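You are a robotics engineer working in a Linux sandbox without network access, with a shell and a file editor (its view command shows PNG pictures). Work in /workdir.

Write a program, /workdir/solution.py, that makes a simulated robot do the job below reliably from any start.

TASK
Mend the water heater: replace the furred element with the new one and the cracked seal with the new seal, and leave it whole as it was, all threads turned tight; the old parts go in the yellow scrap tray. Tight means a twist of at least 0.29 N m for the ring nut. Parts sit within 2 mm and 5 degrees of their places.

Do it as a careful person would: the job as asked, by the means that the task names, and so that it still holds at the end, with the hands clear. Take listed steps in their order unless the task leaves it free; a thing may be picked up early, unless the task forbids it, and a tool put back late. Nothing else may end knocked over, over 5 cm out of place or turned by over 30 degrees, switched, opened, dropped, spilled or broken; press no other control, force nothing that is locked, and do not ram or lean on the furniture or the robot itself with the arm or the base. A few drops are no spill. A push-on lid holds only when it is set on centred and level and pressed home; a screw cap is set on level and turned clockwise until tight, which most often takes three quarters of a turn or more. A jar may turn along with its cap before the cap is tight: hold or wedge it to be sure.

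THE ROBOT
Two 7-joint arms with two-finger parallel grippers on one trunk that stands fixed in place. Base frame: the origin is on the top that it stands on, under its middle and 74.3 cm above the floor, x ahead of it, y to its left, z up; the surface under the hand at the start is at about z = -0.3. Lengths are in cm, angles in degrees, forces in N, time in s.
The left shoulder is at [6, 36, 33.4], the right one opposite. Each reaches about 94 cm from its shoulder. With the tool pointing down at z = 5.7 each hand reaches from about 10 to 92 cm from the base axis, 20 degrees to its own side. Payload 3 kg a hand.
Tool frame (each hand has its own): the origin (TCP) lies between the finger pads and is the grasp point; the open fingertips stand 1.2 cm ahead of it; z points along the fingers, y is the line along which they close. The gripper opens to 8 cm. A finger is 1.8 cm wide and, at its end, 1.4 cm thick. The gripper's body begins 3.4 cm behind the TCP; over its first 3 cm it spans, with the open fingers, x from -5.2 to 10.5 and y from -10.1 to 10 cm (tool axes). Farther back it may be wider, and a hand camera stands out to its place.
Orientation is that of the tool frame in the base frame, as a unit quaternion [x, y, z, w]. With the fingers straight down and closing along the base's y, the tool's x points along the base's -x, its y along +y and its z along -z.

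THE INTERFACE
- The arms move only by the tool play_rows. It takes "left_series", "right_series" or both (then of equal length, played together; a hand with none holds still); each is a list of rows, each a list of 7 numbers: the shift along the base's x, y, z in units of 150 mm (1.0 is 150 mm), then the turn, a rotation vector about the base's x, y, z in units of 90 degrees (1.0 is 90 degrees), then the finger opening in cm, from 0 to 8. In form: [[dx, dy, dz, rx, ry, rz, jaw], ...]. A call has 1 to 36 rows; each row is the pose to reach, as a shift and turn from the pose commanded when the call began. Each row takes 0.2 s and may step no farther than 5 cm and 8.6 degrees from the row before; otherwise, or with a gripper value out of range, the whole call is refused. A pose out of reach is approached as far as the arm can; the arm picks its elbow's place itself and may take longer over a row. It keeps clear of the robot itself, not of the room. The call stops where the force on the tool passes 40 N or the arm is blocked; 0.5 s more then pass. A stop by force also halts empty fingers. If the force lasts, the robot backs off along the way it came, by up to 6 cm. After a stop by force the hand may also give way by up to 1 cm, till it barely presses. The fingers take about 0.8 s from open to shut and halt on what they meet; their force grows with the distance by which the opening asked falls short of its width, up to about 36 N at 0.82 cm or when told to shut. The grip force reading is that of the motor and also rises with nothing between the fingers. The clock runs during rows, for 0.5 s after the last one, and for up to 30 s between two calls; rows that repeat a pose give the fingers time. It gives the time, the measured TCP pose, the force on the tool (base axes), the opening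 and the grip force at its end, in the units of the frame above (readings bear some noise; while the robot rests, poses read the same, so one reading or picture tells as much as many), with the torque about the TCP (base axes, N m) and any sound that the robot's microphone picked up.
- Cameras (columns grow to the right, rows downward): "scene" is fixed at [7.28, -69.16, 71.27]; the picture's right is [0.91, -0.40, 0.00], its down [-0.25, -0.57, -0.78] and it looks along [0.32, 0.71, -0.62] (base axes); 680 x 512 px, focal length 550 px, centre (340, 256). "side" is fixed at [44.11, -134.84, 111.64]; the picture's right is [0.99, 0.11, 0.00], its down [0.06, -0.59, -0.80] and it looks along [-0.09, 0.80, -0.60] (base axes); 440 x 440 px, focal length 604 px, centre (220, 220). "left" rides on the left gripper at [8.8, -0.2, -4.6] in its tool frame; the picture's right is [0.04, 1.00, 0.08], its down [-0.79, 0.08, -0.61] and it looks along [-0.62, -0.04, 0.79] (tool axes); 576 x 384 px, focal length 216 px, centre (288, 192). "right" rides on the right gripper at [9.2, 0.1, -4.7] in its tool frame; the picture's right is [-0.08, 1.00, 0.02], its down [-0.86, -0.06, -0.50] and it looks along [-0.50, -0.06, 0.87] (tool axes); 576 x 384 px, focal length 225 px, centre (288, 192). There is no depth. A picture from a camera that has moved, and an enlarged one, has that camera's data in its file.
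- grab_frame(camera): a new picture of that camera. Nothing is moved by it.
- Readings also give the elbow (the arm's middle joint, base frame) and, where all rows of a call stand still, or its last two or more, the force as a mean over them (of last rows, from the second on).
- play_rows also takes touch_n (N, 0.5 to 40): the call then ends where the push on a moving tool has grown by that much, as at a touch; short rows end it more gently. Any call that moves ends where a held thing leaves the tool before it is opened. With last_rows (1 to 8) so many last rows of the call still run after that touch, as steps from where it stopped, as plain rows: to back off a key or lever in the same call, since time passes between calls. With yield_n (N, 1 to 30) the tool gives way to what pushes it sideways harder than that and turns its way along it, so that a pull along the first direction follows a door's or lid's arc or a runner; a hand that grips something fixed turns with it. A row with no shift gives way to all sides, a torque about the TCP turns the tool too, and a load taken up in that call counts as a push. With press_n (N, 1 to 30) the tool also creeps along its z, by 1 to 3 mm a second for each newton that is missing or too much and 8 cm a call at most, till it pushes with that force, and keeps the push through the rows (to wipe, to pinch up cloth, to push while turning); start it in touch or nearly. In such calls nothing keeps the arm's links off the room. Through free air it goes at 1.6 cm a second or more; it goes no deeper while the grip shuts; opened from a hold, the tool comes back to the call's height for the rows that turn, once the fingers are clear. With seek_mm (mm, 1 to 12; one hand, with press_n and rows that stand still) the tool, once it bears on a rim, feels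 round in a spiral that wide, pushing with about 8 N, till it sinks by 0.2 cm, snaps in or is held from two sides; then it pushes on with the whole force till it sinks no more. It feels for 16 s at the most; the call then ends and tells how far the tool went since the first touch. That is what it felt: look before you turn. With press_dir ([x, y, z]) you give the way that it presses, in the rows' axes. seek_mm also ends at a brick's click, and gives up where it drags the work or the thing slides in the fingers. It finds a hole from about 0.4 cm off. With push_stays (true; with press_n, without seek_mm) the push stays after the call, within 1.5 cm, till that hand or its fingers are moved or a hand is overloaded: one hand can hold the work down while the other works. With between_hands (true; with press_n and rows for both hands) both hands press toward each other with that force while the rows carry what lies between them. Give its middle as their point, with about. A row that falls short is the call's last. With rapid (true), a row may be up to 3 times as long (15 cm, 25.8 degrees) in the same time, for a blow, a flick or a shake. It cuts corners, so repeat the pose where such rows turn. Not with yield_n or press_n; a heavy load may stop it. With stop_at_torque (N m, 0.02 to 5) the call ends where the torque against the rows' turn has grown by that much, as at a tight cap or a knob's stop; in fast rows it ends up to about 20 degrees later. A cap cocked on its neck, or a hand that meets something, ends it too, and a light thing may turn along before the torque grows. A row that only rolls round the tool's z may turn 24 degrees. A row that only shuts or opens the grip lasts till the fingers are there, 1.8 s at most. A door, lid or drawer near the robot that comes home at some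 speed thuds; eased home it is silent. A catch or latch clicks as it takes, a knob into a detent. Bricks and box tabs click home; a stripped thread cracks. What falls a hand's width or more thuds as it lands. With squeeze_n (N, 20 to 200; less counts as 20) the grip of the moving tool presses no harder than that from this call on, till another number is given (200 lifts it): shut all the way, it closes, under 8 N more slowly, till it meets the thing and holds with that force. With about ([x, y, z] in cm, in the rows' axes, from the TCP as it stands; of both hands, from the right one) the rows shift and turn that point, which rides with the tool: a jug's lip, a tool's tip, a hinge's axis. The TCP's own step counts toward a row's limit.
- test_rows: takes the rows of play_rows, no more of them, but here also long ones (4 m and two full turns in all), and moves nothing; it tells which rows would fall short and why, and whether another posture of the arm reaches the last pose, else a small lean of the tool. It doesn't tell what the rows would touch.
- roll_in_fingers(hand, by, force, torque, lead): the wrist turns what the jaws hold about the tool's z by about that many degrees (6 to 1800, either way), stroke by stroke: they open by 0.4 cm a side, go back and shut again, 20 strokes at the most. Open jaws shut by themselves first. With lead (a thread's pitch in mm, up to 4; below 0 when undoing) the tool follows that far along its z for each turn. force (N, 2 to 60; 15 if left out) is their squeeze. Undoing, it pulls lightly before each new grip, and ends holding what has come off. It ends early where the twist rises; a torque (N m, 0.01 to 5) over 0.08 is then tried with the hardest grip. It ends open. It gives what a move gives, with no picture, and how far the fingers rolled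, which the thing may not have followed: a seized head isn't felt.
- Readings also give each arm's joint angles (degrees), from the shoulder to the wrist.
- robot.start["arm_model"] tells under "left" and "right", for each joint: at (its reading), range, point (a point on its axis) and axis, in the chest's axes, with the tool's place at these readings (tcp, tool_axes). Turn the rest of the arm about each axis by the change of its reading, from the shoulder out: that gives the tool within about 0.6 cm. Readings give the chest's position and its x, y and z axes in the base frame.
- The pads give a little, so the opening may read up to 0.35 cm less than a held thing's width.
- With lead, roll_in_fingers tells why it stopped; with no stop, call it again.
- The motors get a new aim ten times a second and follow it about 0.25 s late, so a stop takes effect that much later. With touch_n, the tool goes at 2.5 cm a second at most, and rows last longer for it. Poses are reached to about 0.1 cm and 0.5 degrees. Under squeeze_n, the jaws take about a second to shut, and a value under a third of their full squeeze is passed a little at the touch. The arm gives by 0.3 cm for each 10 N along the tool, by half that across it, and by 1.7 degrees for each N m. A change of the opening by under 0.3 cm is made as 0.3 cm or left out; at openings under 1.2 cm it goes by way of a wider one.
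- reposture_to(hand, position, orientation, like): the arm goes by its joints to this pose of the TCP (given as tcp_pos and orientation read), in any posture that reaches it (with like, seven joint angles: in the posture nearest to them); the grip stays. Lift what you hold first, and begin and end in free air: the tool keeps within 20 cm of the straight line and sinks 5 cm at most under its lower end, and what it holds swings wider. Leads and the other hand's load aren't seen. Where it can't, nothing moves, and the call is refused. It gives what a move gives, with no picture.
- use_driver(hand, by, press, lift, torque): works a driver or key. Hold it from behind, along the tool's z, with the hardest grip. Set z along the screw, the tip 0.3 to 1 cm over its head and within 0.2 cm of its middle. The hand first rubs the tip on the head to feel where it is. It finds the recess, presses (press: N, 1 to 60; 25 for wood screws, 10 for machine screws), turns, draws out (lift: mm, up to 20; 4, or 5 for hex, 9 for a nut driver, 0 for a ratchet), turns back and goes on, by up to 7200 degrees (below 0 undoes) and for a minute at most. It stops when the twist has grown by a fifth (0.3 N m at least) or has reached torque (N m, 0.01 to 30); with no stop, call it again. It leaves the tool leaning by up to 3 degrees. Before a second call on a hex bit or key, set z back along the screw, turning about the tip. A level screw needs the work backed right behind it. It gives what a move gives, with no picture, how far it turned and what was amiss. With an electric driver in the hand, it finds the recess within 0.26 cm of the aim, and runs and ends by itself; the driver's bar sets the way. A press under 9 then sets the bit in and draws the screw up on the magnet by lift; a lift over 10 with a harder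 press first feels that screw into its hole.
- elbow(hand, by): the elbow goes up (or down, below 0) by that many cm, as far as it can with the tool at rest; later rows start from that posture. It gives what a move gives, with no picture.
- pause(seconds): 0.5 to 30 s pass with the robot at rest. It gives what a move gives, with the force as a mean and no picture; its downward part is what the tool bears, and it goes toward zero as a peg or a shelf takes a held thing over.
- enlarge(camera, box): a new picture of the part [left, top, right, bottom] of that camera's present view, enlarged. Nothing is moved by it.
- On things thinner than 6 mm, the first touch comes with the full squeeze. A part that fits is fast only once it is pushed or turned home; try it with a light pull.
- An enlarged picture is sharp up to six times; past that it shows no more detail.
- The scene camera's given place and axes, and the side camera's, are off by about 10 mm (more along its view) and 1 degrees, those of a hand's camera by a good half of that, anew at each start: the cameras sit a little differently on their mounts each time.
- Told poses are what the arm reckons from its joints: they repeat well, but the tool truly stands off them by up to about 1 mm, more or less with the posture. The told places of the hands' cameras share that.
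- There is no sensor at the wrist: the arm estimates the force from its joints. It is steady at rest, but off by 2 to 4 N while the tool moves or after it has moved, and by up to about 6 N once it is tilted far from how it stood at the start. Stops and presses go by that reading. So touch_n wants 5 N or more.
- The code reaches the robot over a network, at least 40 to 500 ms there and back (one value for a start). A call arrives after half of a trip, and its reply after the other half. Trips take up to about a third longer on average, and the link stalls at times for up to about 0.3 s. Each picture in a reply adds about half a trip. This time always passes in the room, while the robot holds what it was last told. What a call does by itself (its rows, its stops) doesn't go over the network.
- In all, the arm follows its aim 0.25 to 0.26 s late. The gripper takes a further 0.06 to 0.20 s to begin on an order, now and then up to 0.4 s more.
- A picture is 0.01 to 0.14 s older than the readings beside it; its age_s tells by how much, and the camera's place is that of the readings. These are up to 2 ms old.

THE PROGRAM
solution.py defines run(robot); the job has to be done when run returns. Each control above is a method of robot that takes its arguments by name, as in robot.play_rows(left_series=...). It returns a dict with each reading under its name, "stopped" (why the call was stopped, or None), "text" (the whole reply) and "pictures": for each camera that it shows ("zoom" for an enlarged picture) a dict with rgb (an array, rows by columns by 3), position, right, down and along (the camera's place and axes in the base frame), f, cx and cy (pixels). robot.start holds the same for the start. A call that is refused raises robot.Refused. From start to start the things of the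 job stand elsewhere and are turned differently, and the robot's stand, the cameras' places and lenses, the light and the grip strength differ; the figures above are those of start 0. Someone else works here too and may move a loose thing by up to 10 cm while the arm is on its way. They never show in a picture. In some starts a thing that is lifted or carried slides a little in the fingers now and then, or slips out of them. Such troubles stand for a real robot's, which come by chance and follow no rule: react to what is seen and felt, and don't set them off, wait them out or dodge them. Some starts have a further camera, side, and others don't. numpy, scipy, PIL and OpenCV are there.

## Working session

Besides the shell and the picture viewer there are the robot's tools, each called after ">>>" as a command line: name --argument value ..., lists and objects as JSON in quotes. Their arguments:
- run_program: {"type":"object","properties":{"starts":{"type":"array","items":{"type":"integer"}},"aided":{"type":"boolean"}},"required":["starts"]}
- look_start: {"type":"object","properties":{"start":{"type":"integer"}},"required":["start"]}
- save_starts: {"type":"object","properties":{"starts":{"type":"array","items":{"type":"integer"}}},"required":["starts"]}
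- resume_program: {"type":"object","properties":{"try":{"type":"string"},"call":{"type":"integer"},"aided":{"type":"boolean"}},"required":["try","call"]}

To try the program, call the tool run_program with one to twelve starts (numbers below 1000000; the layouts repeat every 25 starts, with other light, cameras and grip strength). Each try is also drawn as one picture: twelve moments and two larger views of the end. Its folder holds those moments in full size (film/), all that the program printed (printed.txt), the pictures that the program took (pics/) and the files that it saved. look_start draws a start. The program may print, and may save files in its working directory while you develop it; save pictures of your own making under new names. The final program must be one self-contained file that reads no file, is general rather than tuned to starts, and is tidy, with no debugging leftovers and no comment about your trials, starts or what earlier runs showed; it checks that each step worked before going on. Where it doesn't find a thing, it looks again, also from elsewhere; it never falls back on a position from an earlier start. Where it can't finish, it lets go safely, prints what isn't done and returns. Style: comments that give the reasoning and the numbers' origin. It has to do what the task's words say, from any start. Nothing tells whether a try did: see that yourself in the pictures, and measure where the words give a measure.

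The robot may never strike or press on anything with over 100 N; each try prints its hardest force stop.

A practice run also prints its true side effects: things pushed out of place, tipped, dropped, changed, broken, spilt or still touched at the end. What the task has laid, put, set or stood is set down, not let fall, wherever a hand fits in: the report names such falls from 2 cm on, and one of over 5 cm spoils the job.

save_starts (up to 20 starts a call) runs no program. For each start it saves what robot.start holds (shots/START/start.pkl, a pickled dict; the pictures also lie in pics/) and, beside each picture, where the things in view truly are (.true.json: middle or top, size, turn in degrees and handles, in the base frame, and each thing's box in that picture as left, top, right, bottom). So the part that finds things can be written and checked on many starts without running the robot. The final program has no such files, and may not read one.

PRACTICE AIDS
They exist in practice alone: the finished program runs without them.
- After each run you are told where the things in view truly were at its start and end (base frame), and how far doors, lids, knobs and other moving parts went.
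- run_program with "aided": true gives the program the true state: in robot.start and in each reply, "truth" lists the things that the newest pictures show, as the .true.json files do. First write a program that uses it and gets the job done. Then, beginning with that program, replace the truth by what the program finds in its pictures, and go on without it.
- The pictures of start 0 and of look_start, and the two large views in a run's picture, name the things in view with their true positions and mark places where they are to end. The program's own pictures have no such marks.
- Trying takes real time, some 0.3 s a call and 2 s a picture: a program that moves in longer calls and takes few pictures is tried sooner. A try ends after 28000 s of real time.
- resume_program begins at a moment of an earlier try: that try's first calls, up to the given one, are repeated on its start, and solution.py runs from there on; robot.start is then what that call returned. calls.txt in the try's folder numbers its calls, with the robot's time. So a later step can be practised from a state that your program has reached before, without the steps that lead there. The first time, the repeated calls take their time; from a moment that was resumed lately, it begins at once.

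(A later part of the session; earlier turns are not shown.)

```bash
cd /workdir && ls -la . dev dev/src
```

```text
.:
total 64
drwxr-xr-x  7 agent agent  4096 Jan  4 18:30 .
drwxr-xr-x 22 root  root   4096 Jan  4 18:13 ..
drwxr-xr-x  3 agent agent  4096 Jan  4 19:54 dev
drwxr-xr-x  2 agent agent  4096 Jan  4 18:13 pics
drwxr-xr-x 61 agent agent  4096 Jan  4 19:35 runs
drwxr-xr-x 42 agent agent  4096 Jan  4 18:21 shots
-rw-r--r--  1 agent agent 35483 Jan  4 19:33 solution.py
drwxr-xr-x  3 agent agent  4096 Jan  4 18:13 start0

dev:
total 68
drwxr-xr-x 3 agent agent  4096 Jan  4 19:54 .
drwxr-xr-x 7 agent agent  4096 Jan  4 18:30 ..
-rw-r--r-- 1 agent agent  3763 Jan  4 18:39 base.py
-rw-r--r-- 1 agent agent 13486 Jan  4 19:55 cal.pkl
-rw-r--r-- 1 agent agent   965 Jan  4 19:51 cal.py
-rw-r--r-- 1 agent agent  6007 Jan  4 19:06 collect.py
-rw-r--r-- 1 agent agent   233 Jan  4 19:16 data.py
-rw-r--r-- 1 agent agent  1777 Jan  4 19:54 dims.py
-rw-r--r-- 1 agent agent  3756 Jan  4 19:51 lab.py
-rw-r--r-- 1 agent agent   822 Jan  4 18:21 mont.py
drwxr-xr-x 2 agent agent  4096 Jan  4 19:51 src
-rw-r--r-- 1 agent agent   161 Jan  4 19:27 stub.sh

dev/src:
total 72
drwxr-xr-x 2 agent agent  4096 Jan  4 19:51 .
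drwxr-xr-x 3 agent agent  4096 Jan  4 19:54 ..
-rw-r--r-- 1 agent agent  3597 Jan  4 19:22 a_geom.py
-rw-r--r-- 1 agent agent 10499 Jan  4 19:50 b_motion.py
-rw-r--r-- 1 agent agent 12467 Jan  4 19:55 c_vision.py
-rw-r--r-- 1 agent agent  2927 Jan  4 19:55 d_things.py
-rw-r--r-- 1 agent agent   510 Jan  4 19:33 dev_head.py
-rw-r--r-- 1 agent agent 15681 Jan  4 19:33 stub_job.py
-rw-r--r-- 1 agent agent  5288 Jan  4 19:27 stub_known.py
```

```bash
cd /workdir && cat dev/src/a_geom.py dev/src/b_motion.py
```

```text
import itertools

import cv2
import numpy as np
from scipy.spatial.transform import Rotation


class Setback(Exception):
    """A step went wrong in a way that a new look and another attempt may cure."""


class GiveUp(Exception):
    """The job cannot be finished."""


# ----------------------------------------------------------------------------
# Geometry. A pose is a 4 x 4 matrix; lengths are in cm and angles in degrees.
# ----------------------------------------------------------------------------

X, Y, Z = np.eye(3)


def shift(offset):
    pose = np.eye(4)
    pose[:3, 3] = offset
    return pose


def turn(vector):
    """The turn about a vector by its length in degrees."""
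    pose = np.eye(4)
    pose[:3, :3] = Rotation.from_rotvec(vector, degrees=True).as_matrix()
    return pose


def turn_between(start, end):
    """The rotation vector, in base axes, that takes one pose's axes to another's."""
    return Rotation.from_matrix(end[:3, :3] @ start[:3, :3].T).as_rotvec(degrees=True)


def carry(pose, points):
    return points @ pose[:3, :3].T + pose[:3, 3]


def place_of(pose):
    return pose[:3, 3].copy()


def length(vectors):
    return np.linalg.norm(vectors, axis=-1)


def unit(vectors):
    return vectors / np.maximum(length(vectors), 1e-9)[..., None]


def heading(vector):
    return np.degrees(np.arctan2(vector[1], vector[0]))


def lean(pose):
    """The angle between a pose's z axis and the vertical."""
    return np.degrees(np.arccos(np.clip(pose[2, 2], -1, 1)))


def wrap(angle, period=360):
    return (angle + period / 2) % period - period / 2


def pointing_down(place, yaw=0.0, tilt=0.0):
    """A tool pose. Tilt is about the closing line and raises the camera's side."""
    return shift(place) @ turn(yaw * Z) @ turn((180 + tilt) * Y)


def box_points(low, high, spacing=1.5):
    """Points all over the faces of a box."""
    ticks = [np.linspace(a, b, int(np.ceil(abs(b - a) / spacing)) + 1) for a, b in zip(low, high)]
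    points = np.array(list(itertools.product(*ticks)))
    return points[(np.isclose(points, low) | np.isclose(points, high)).any(axis=1)]


def spokes(count):
    """Unit vectors spread evenly round the z axis."""
    angles = np.arange(count) * 2 * np.pi / count
    return np.c_[np.cos(angles), np.sin(angles), np.zeros(count)]


class Solid:
    """A convex body, given by the outward normals and offsets of its faces."""

    def __init__(self, normals, offsets):
        self.normals, self.offsets = np.array(normals, float), np.array(offsets, float)

    @classmethod
    def box(cls, low, high):
        return cls(np.r_[-np.eye(3), np.eye(3)], np.r_[-np.array(low), high])

    @classmethod
    def drum(cls, radius, bottom, top):
        return cls(np.r_[spokes(16), [-Z, Z]], [radius] * 16 + [-bottom, top])

    def at(self, pose, size=1.0):
        normals = self.normals @ pose[:3, :3].T
        return Solid(normals, self.offsets * size + normals @ pose[:3, 3])

    def distance(self, points):
        """How far points lie outside; near corners it errs on the safe side."""
        return (points @ self.normals.T - self.offsets).max(axis=-1)

    def hides(self, eye, points, skin):
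        """Which points the body, grown by skin, hides from an eye."""
        room = self.offsets + skin - self.normals @ eye
        rate = (points - eye) @ self.normals.T
        crossing = room / np.where(np.abs(rate) < 1e-9, 1e-9, rate)
        enters = np.where(rate < 0, crossing, 0).max(axis=1, initial=0)
        leaves = np.where(rate >= 0, crossing, 1).min(axis=1, initial=1)
        return enters < leaves


# ----------------------------------------------------------------------------
# The arms
# ----------------------------------------------------------------------------

ROW_CM, ROW_DEGREES = 15.0, 90.0  # the units of play_rows
FINGERTIP = 1.2                   # the fingertips stand this far ahead of the TCP
TOUCH_N = 6.0                     # clear of the 2 to 4 N that the force is off in motion


class Arm:
    """One arm: its readings, its kinematics, its bulk and checked moves."""

    def __init__(self, robot, name):
        self.robot, self.name = robot, name
        start = robot.start
        self.read(start)
        self.jaw = min(8.0, self.gap)
        self.parked = False

        model = start['arm_model'][name]
        chest = shift(start['chest position'])
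        chest[:3, :3] = np.transpose(start['chest axes'])
        tool = shift(model['tcp'])
        tool[:3, :3] = np.transpose(model['tool_axes'])
        self.model_tool = chest @ tool
        self.model_joints = np.array(model['at'])
        self.joint_points = carry(chest, np.array(model['point']))
        self.joint_axes = unit(np.array(model['axis']) @ chest[:3, :3].T)
        self.joint_ranges = np.array(model['range'])
        self.shoulder = self.joint_points[0]
        # The tool's yaw, counted from the arm's heading, at the middle of the last joint's range.
        self.easy_yaw = -self.joint_ranges[6].mean() * self.joint_axes[0, 2]

        self.mount = np.linalg.inv(self.pose) @ camera_pose(start['pictures'][name])
        self.camera_error = np.eye(4)  # the camera's true pose in its told frame, once calibrated

    def read(self, reply):
        self.pose = shift(reply[self.name + '_tcp_pos'])
        self.pose[:3, :3] = Rotation.from_quat(reply[self.name + '_orientation']).as_matrix()
        self.gap = reply[self.name + '_finger_gap']
        self.force = np.array(reply[self.name + '_force'])
        self.twist = reply[self.name + '_ft_torque'][2]
        self.joints = np.array(reply[self.name + '_joint angles'])

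    # -- kinematics ----------------------------------------------------------

    def forward(self, joints):
        """For many postures: the tool poses, and a point on and the axis of each joint."""
        moved = np.tile(np.eye(4), (len(joints), 1, 1))
        points, axes = [], []
        for angles, point, axis in zip((joints - self.model_joints).T, self.joint_points, self.joint_axes):
            points.append(moved[:, :3, :3] @ point + moved[:, :3, 3])
            axes.append(moved[:, :3, :3] @ axis)
            step = np.tile(np.eye(4), (len(joints), 1, 1))
            step[:, :3, :3] = Rotation.from_rotvec(np.outer(angles, axis), degrees=True).as_matrix()
            step[:, :3, 3] = point - step[:, :3, :3] @ point
            moved = moved @ step
        return moved @ self.model_tool, np.stack(points, 1), np.stack(axes, 1)

    def postures(self, poses):
        """Elbow-up postures for tool poses: joint angles, joint places, degrees left to the limits."""
        poses = np.array(poses)
        joints = np.tile([0.0, 20, 0, 120, 0, 40, 0], (len(poses), 1))  # half stretched, tool down
        sense = self.joint_axes[0, 2]
        for row, pose in zip(joints, poses):
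            bearing = heading(place_of(pose) - self.shoulder)
            row[0], row[6] = sense * bearing, sense * (bearing - self.yaw_and_swing(pose)[0])
        free = [0, 1, 3, 4, 5, 6]  # the third joint stays at zero, which keeps the elbow up
        for _ in range(15):
            tools, points, axes = self.forward(joints)
            spin = Rotation.from_matrix(poses[:, :3, :3] @ tools[:, :3, :3].transpose(0, 2, 1)).as_rotvec()
            # A radian counts as 30 cm, about a link's length.
            error = np.c_[(poses[:, :3, 3] - tools[:, :3, 3]) / 30, spin]
            rates = np.concatenate([np.cross(axes, tools[:, None, :3, 3] - points) / 30, axes], 2)[:, free]
            step = np.linalg.solve(rates @ rates.transpose(0, 2, 1) + 1e-3 * np.eye(6), rates @ error[..., None])
            joints[:, free] += np.degrees(np.clip(step[..., 0], -0.5, 0.5))
        spare = np.minimum(joints - self.joint_ranges[:, 0], self.joint_ranges[:, 1] - joints)
        return joints, points, np.where(length(error) < 0.01, spare.min(axis=1), -99)

    def yaw_and_swing(self, pose):
        """A tool pose as a yaw, unwrapped into the wrist's range, and a swing off the vertical."""
        quaternion = Rotation.from_matrix((pose @ turn(-180 * Y))[:3, :3]).as_quat()
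        middle = heading(place_of(pose) - self.shoulder) + self.easy_yaw
        yaw = middle + wrap(2 * np.degrees(np.arctan2(quaternion[2], quaternion[3])) - middle)
        level = pointing_down(place_of(pose), yaw)
        return yaw, level[:3, :3].T @ turn_between(level, pose)

    # -- bulk ----------------------------------------------------------------

    @staticmethod
    def finger_boxes(opening):
        """Each finger's tip, as the robot's data give it, and its cranked shank."""
        half = opening / 2
        right = [((-0.9, half, -0.7), (0.9, half + 1.4, FINGERTIP)),
                 ((-1.1, half + 0.3, -3.4), (1.1, half + 2.7, -0.3))]
        return right + [((a[0], -b[1], a[2]), (b[0], -a[1], b[2])) for a, b in right]

    def body_boxes(self):
        """Gripper body, side box, camera, its bracket and the wrist, as seen from the side."""
        lens = place_of(self.mount)
        return [((-2.2, -10.3, -14), (2.2, 10.3, -3.4)),
                ((-5.2, -1.8, -8), (-2.2, 1.8, -4.4)),
                (lens + (-1.9, -1.6, -3.5), lens + (2.0, 1.6, 0.4)),
                ((2.2, -0.6, -9.6), (7.5, 0.6, -6.6)),
                ((-4.2, -4.2, -29), (4.2, 4.2, -11))]

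    # -- moves ---------------------------------------------------------------

    def path(self, start, end, pace):
        """Poses from start to end, at most pace apart. They swing round the shoulder,
        so that the arm never has to fold up more on the way than at either end."""
        def unpack(pose):
            offset = place_of(pose) - self.shoulder
            yaw, swing = self.yaw_and_swing(pose)
            return np.r_[length(offset[:2]), heading(offset), offset[2], yaw, swing]

        first, last = unpack(start), unpack(end)
        if length(place_of(end) - place_of(start)) < 20 and length(turn_between(start, end)) < 20:
            last[3] = first[3] + wrap(last[3] - first[3])  # a small move never goes the long way round
        change = last - first
        travel = length(change[:3] * (1, np.radians(max(first[0], last[0])), 1))
        count = int(max(travel / pace, (abs(change[3]) + length(change[4:])) / 8.0)) + 1  # 8.6 degrees a row
        poses = []
        for share in np.arange(1, count + 1) / count:
            now = first + share * change
            place = self.shoulder + carry(turn(now[1] * Z), np.array([now[0], 0, now[2]]))
            poses.append(pointing_down(place, now[3]) @ turn(now[4:]))
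        return poses

    def rows(self, start, poses):
        return [[*(place_of(pose) - place_of(start)) / ROW_CM, *turn_between(start, pose) / ROW_DEGREES, self.jaw]
                for pose in poses]

    def play(self, rows, **options):
        """Plays rows. Returns whether a stop that was asked for ended them; other stops are setbacks."""
        reply = self.robot.play_rows(**{self.name + '_series': np.array(rows, float).tolist()}, **options)
        self.read(reply)
        self.parked = False
        stop = reply['stopped']
        LOG(self, rows, options, reply)  # DEV
        if stop and 'asked' not in stop:
            raise Setback(stop.split(';')[0])
        if 'out of reach' in reply['text']:
            raise Setback('a pose was out of reach')
        return bool(stop)

    def follow(self, poses, **options):
        """Goes through poses, in calls short enough to keep each turn under 180 degrees."""
        start = self.pose
        for index in range(0, len(poses), 21):
            part = poses[index:index + 21]
            if self.play(self.rows(start, part + part[-1:]), **options):  # the repeated row lets it settle
                return True
            start = part[-1]
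        return False

    def move(self, pose, pace=3.0, **options):
        return self.follow(self.path(self.pose, pose, pace), **options)

    def rise(self, height, pace=2.0, **options):
        return self.move(shift(height * Z) @ self.pose, pace, **options)

    def can_follow(self, poses):
        """Asks the robot, which also knows its own body, whether the poses are in reach."""
        stride = len(poses) // 36 + 1
        rows = self.rows(self.pose, poses[::-1][::stride][::-1])
        answer = self.robot.test_rows(**{self.name + '_series': np.array(rows, float).tolist()})
        if 'fall short' in answer['text']: DBG('   test', self.name, np.round(place_of(poses[-1]), 1), answer['text'][answer['text'].find('('):][:150])  # DEV
        return 'fall short' not in answer['text']

    def straighten(self):
        """Brings back the elbow-up posture where the controller has let the elbow wander off."""
        joints, _, spare = self.postures([self.pose])
        if spare[0] > 3 and np.abs(joints[0] - self.joints).max() > 25:
            DBG('   straighten', self.name, self.joints, np.round(joints[0]))  # DEV
            try:
                self.read(self.robot.reposture_to(
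                    hand=self.name, position=place_of(self.pose).tolist(), like=joints[0].tolist(),
                    orientation=Rotation.from_matrix(self.pose[:3, :3]).as_quat().tolist()))
            except self.robot.Refused as e:
                DBG('   refused', e)  # DEV
                pass  # nothing has moved, and the present posture still serves

    def set_jaw(self, opening, **options):
        self.jaw = float(np.clip(opening, 0, 8))
        self.play([[0, 0, 0, 0, 0, 0, self.jaw]] * 3, **options)

    def roll(self, angle, pace, lead=0.0, **options):
        """Turns about the vertical through the TCP, rising by lead for each turn anticlockwise."""
        count = int(np.ceil(abs(angle) / pace))
        angles = np.arange(1, count + 1) * angle / count
        return self.play([[0, 0, lead * a / 360 / ROW_CM, 0, 0, a / ROW_DEGREES, self.jaw] for a in angles], **options)


def camera_pose(picture):
    pose = shift(picture['position'])
    axes = np.array([picture['right'], picture['down'], picture['along']]).T
    pose[:3, :3] = Rotation.from_matrix(axes).as_matrix()
    return pose
```

```bash
cd /workdir && cat dev/src/c_vision.py dev/src/d_things.py
```

```text
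# ----------------------------------------------------------------------------
# Seeing. Colours change too much from bench to bench to rely on, so things are
# found and measured by laying the edges of their shapes over the pictures.
# ----------------------------------------------------------------------------

SHARP, ROUGH = 0.02, 0.08  # how far a real edge strays from its model: turned, or faceted or wound


class Lathe:
    """A body of revolution. Each corner of its section is (radius, height, rim, side):
    the tolerances of the rim there and of the side up to the next corner, 0 if unused."""

    CELL = 0.04  # the grain of the section's bitmap, which tells what the body hides

    def __init__(self, corners, offset=(0, 0, 0)):
        self.corners, self.offset = np.array(corners, float), np.array(offset, float)
        cells = np.round(self.corners[:, :2] / self.CELL).astype(np.int32) + (0, 1)
        self.section = np.zeros(cells.max(axis=0)[::-1] + 2, np.uint8)
        cv2.fillPoly(self.section, [cells], 1)

    def raised(self, height):
        return Lathe(self.corners, self.offset + height * Z)

    def edges(self, eye, spacing):
        """Rows of point, tangent and tolerance along the rims and the two skylines."""
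        eye = eye - self.offset
        rows = [np.zeros((0, 7))]
        for (radius, height, rim, side), (radius2, height2, _, _) in zip(self.corners, np.roll(self.corners, -1, 0)):
            if rim:
                out = spokes(max(8, int(2 * np.pi * radius / spacing)))
                rows.append(np.c_[out * radius + height * Z, np.cross(Z, out), np.full(len(out), rim)])
            if side:
                # The line of sight grazes the side where the side's normal is square to it.
                slope = (radius2 - radius) / (height2 - height)
                cosine = (radius + slope * (eye[2] - height)) / max(length(eye[:2]), 1e-6)
                for sign in (-1, 1) if abs(cosine) < 1 else ():
                    out = turn((heading(eye) + sign * np.degrees(np.arccos(cosine))) * Z)[:3, 0]
                    rows.append(straight_edge(out * radius + height * Z, out * radius2 + height2 * Z, spacing, side))
        return np.concatenate(rows) + np.r_[self.offset, 0, 0, 0, 0]

    def hides(self, eye, points):
        steps = np.geomspace(0.25, 14, 32)[:, None, None]
        along = points - self.offset + steps * unit(eye - points)
        rows, columns = self.section.shape
        row = np.clip(np.round(along[..., 2] / self.CELL).astype(int) + 1, 0, rows - 1)
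        # Two cells further out, so that a skyline is not hidden by the side it grazes.
        column = np.clip(np.round(length(along[..., :2]) / self.CELL).astype(int), 0, columns - 1)
        return (self.section[row, column] & self.section[row, np.minimum(column + 2, columns - 1)]).any(axis=0)


def straight_edge(start, end, spacing, tolerance):
    start, end = np.array(start, float), np.array(end, float)
    count = max(1, round(length(end - start) / spacing))
    shares = (np.arange(count)[:, None] + 0.5) / count
    return np.c_[start + shares * (end - start), np.tile(np.r_[unit(end - start), tolerance], (count, 1))]


class Shape:
    """What a thing shows of itself: turned bodies, chains of straight edges, and blocks that hide some."""

    def __init__(self, lathes=(), chains=(), blocks=(), spacing=0.3, tolerance=2 * SHARP):
        self.lathes, self.blocks, self.spacing = lathes, blocks, spacing
        self.lines = [straight_edge(a, b, 2 * spacing, tolerance) for chain in chains for a, b in zip(chain, chain[1:])]

    def outline(self, eye):
        """Points, tangents and tolerances of the edges in sight of an eye, all in the shape's own frame."""
        rows = np.concatenate(self.lines + [lathe.edges(eye, self.spacing) for lathe in self.lathes])
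        for lathe in self.lathes:
            rows = rows[~lathe.hides(eye, rows[:, :3])]
        for block in self.blocks:
            rows = rows[~block.hides(eye, rows[:, :3], -0.1)]
        rows = rows[length(np.cross(rows[:, 3:6], unit(eye - rows[:, :3]))) > 0.3]  # not seen end on
        return rows[:, :3], rows[:, 3:6], rows[:, 6]


class View:
    """A picture of a hand's camera. Its pose follows what is learnt about the camera's seat."""

    def __init__(self, arm, picture):
        self.arm, self.told, self.gap = arm, camera_pose(picture), arm.gap
        self.focal = picture['f']
        self.centre = np.array([picture['cx'], picture['cy']]) - 0.5  # to array indices
        self.image = cv2.GaussianBlur(np.float32(picture['rgb']), (0, 0), 0.9)
        self.fields = {}
        self.free = np.zeros(self.image.shape[:2], np.uint8)
        self.free[3:-3, 3:-3] = 1
        to_camera = np.linalg.inv(arm.mount @ arm.camera_error)
        for box in arm.finger_boxes(arm.gap) + [((-2.2, -10.3, -4.5), (2.2, 10.3, -3.4))]:
            corners = self.pixels(carry(to_camera, box_points(*box, spacing=99)))
            cv2.fillConvexPoly(self.free, cv2.convexHull(np.int32(corners)), 0)

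    @property
    def pose(self):
        return self.told @ self.arm.camera_error

    def pixels(self, points):
        """The picture's column and row for points in the camera's frame."""
        return self.centre + self.focal * points[..., :2] / np.maximum(points[..., 2:], 0.5)

    def at(self, layer, pixels):
        height, width = self.free.shape
        return layer[np.clip(pixels[..., 1] + 0.5, 0, height - 1).astype(np.intp),
                     np.clip(pixels[..., 0] + 0.5, 0, width - 1).astype(np.intp)]

    def edge_field(self, slack):
        """For each pixel, how surely an edge runs within slack pixels (the modulus, under 1)
        and which way (half the argument). Clutter averages out to nothing in it."""
        level = max(0, round(2 * np.log2(max(slack, 0.1))) + 1)
        if level not in self.fields:
            slope = (cv2.Sobel(self.image, cv2.CV_32F, 1, 0) + 1j * cv2.Sobel(self.image, cv2.CV_32F, 0, 1)) / 8
            field = (slope ** 2).sum(axis=2)
            field = field / (np.abs(field) + FAINT_SLOPE ** 2) * self.free
            if level:
                spread = 2 ** (level / 2 - 1)
                field = cv2.GaussianBlur(field.real, (0, 0), spread) + 1j * cv2.GaussianBlur(field.imag, (0, 0), spread)
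                field *= np.hypot(1, spread / 1.8)  # an edge is a ridge about 1.8 px wide; keep its height
                field /= np.maximum(1, np.abs(field))
            self.fields[level] = field.astype(np.complex64)
        return self.fields[level]

    def trace(self, shape, to_camera):
        """A shape's outline: own points, the same in the camera's frame, normals in the picture, tolerances."""
        own, tangents, tolerances = shape.outline(place_of(np.linalg.inv(to_camera)))
        points = carry(to_camera, own)
        along = unit(self.pixels(carry(to_camera, own + 0.05 * tangents)) - self.pixels(points))
        return own, points, along[:, ::-1] * (1, -1), tolerances

    def nearest_edges(self, pixels, normals, reach):
        """Looks along each normal, up to reach pixels: the offset of the likeliest edge and its strength."""
        steps = np.linspace(-1, 1, 33)
        tangents = normals[:, ::-1] * (1, -1)
        profile = 0
        for aside in (-2, 0, 2):
            spots = (pixels + aside * tangents)[:, None] + (reach[:, None] * steps)[..., None] * normals[:, None]
            profile = profile + cv2.remap(self.image, np.float32(spots), None, cv2.INTER_CUBIC,
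                                          borderMode=cv2.BORDER_REPLICATE) / 3
        slope = length(profile[:, 4:] - profile[:, :-4]) / (reach[:, None] / 4)
        left, middle, right = slope[:, :-2], slope[:, 1:-1], slope[:, 2:]
        strength = middle ** 2 / (middle ** 2 + FAINT_SLOPE ** 2) * ((middle > left) & (middle >= right))
        best = np.arange(len(pixels)), np.argmax(strength * middle ** 0.3 * np.exp(-1.5 * steps[3:-3] ** 2), axis=1)
        crest = (right - left)[best] / np.maximum(2 * (2 * middle - left - right)[best], 1e-6)
        return (steps[3:-3][best[1]] + np.clip(crest, -0.5, 0.5) / 16) * reach, strength[best]


FAINT_SLOPE = 4.0  # grey levels a pixel; grain and the mottling of the bench stay below it


def match(shape, pose, views, offsets, slack):
    """How well the shape's edges lie on each view's, from 0 to 1, for each offset of the pose."""
    scores = []
    for view in views:
        from_base = np.linalg.inv(view.pose)
        _, points, normals, _ = view.trace(shape, from_base @ pose)
        stride = len(points) // 150 + 1
        points, normals = points[::stride], normals[::stride]
        pixels = view.pixels(np.float32(points) + np.float32(offsets @ from_base[:3, :3].T)[:, None])
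        field = view.edge_field(slack * view.focal / max(points[:, 2].mean(), 3))
        agreement = (view.at(field, pixels) @ np.complex64((normals @ (1, -1j)) ** 2)).real
        scores.append(agreement / np.maximum(view.at(view.free, pixels).sum(axis=1), 0.6 * len(points)))
    return np.array(scores)


def sweep(shape, poses, views, reach, step, taken=()):
    """Slides each pose over a level square, except into solids that are taken.
    Returns (score, pose) at each one's best place, the best first."""
    ticks = np.arange(-round(reach / step), round(reach / step) + 1) * step
    square = np.array([(x, y, 0) for x in ticks for y in ticks])
    found = []
    for pose in poses:
        offsets = square
        for solid in taken:
            offsets = offsets[solid.distance(place_of(pose) + offsets + Z) > 0]
        if len(offsets):
            scores = np.sort(match(shape, pose, views, offsets, step), axis=0)
            scores = scores[len(views) // 3:].mean(axis=0)  # one view in three may be blocked
            found.append((scores.max(), shift(offsets[scores.argmax()]) @ pose))
    return sorted(found, key=lambda entry: -entry[0])


def fit(shape, views, to_cameras, spreads, reaches):
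    """Adjusts numbers, each expected within its spread of zero, till the outline lies on the edges.

    to_cameras(numbers) gives the shape's pose in each view's camera frame. Edges are sought anew
    within each of the reaches. Returns the numbers and the share of the outline that found its edge.
    """
    spreads = np.array(spreads, float)
    numbers = np.zeros(len(spreads))
    for reach in reaches:
        sights = []
        for view, to_camera in zip(views, to_cameras(numbers)):
            own, points, normals, tolerances = view.trace(shape, to_camera)
            seen = view.at(view.free, view.pixels(points)) > 0
            if seen.sum() < 8:
                return numbers, 0.0
            pixels, normals, grain = view.pixels(points[seen]), normals[seen], points[seen, 2] / view.focal
            tolerances = np.hypot(tolerances[seen], 0.5 * grain)
            offsets, strengths = view.nearest_edges(pixels, normals, np.maximum((reach + tolerances) / grain, 3))
            sights.append((own[seen], pixels + offsets[:, None] * normals, normals * grain[:, None],
                           strengths, tolerances))
        strengths, tolerances = (np.concatenate([sight[k] for sight in sights]) for k in (3, 4))

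        def misses(trial):
            return np.concatenate([((view.pixels(carry(to_camera, own)) - edge) * normal).sum(axis=1) for
                                   view, to_camera, (own, edge, normal, _, _) in zip(views, to_cameras(trial), sights)])

        miss = misses(numbers)
        rates = np.array([misses(numbers + 0.01 * step) - miss for step in np.diag(spreads)]).T / 0.01
        scale = np.hypot(tolerances, reach / 4)
        change = np.zeros(len(spreads))
        for _ in range(4):
            # Stray edges fade out; neighbouring points err alike, so about eight count as one.
            weights = strengths / scale ** 2 / (1 + ((miss + rates @ change) / scale) ** 2) / 8
            change = np.linalg.solve(rates.T * weights @ rates + np.eye(len(spreads)),
                                     -rates.T * weights @ miss - numbers / spreads)
        numbers = numbers + change * spreads
    return numbers, float(np.mean((np.abs(misses(numbers)) < 2 * tolerances) & (strengths > 0.35)))


def nudged(pose, numbers, pivot=0.0):
    """The pose shifted by numbers[:3] and turned by numbers[3:6] about a point on its own axis."""
    middle = carry(pose, pivot * Z)
    return shift(middle + numbers[:3]) @ turn(numbers[3:6]) @ shift(-middle) @ pose


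# ----------------------------------------------------------------------------
# The shapes of the things, triangulated from close pictures. They give
# proportions only: sizes and places are measured when the job is done. Each
# part's frame is at the middle of its foot, with z along its axis.
# ----------------------------------------------------------------------------

NUT_BODY = Lathe([(2.5, 0, SHARP, 0), (2.91, 0, ROUGH, ROUGH), (2.91, 3.05, 0, 0), (2.82, 3.13, 2 * SHARP, 0),
                  (1.5, 3.13, SHARP, 0), (1.5, 2.64, 0, 0), (2.5, 2.64, 0, 0)])
SEAL_BODY = Lathe([(1.96, 0.13, SHARP, 0), (2.08, 0, 0, 0), (2.38, 0, SHARP, SHARP), (2.38, 0.9, SHARP, 0),
                   (2.08, 0.9, SHARP, 0), (1.96, 0.77, 0, 0)])
COIL = Lathe([(0, 0.27, 0, 0), (1.53, 0.27, ROUGH, ROUGH), (1.56, 7.91, 0, 0), (0, 7.91, 0, 0)])
FLANGE = Lathe([(0, 7.91, 0, 0), (2.3, 7.91, SHARP, SHARP), (2.28, 8.43, SHARP, 0), (0, 8.43, 0, 0)])
HEAD = Lathe([(0, 8.44, 0, 0), (1.37, 8.44, SHARP, SHARP), (1.37, 11.16, SHARP, 0), (1.17, 11.37, SHARP, 0),
              (0, 11.37, 0, 0)])
PINS = [Lathe([(0, 11.37, 0, 0), (0.19, 11.37, SHARP, SHARP), (0.18, 11.88, SHARP, 0), (0, 11.88, 0, 0)], side * Y)
        for side in (-0.62, 0.62)]
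TANK = Lathe([(1.77, 0.65, 0, 0), (2.38, 0.65, 0, 2 * SHARP), (2.38, 9.8, 0, 0), (1.77, 9.8, 0, 0)])
NECK = Lathe([(1.77, 9.8, 0, 0), (2.45, 9.8, 2 * SHARP, SHARP), (2.44, 11.22, 2 * SHARP, 0), (2.34, 11.32, 0, 0),
              (1.94, 11.32, 0, 0), (1.77, 11.63, SHARP, 0)])

# How high above the bench each part's foot sits in the whole heater.
SEAL_SEAT, ELEMENT_SEAT, NUT_SEAT = 11.32, 4.31, 10.22
PLATE = (-4.46, -8.58, 0), (8.0, 8.58, 0.65)
CASING = [((6.9, -7.59, 0), (7.26, 7.59, 13.1)), ((4.12, -7.59, 0), (7.26, -7.3, 13.1)),
          ((4.12, 7.3, 0), (7.26, 7.59, 13.1))]


def heater_shape(*lathes):
    plate_top = [(x, y, 0.65) for x, y in ((7, -8.58), (-4.46, -8.58), (-4.46, 8.58), (7, 8.58))]
    casing_top = [(x, y, 13.1) for x, y in ((4.12, -7.59), (7.26, -7.59), (7.26, 7.59), (4.12, 7.59))]
    return Shape([TANK, *lathes], [plate_top, casing_top], [Solid.box(*box) for box in CASING])


WHOLE_HEATER = heater_shape(NUT_BODY.raised(NUT_SEAT), HEAD.raised(ELEMENT_SEAT))
STAND = Shape([Lathe([(0, 0, 0, 0), (4.02, 0, 0, 0), (4.02, 0.62, 2 * SHARP, 0), (0, 0.62, 0, 0)]),
               Lathe([(1.8, 8.3, 0, 0), (2.6, 8.3, 0, 0), (2.6, 8.92, 2 * SHARP, 0), (1.8, 8.92, 2 * SHARP, 0)])],
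              spacing=0.6)
TRAY_HALF, TRAY_RIM, TRAY_FLOOR = np.array([9.5, 8.5]), 3.0, 0.4
TRAY = Shape(chains=[[(*TRAY_HALF * corner, TRAY_RIM) for corner in ((1, 1), (-1, 1), (-1, -1), (1, -1), (1, 1))]],
             spacing=0.5, tolerance=2 * ROUGH)
LEAFLET = Shape(chains=[[(0, -21.3, 0.3), (0, 21.3, 0.3), (15.3, 21.3, 27), (15.3, -21.3, 27), (0, -21.3, 0.3)]],
                spacing=1.2, tolerance=3 * ROUGH)
WALL_FOOT = Shape(chains=[[(0, -25, 0), (0, 25, 0)]], spacing=1.0)
```

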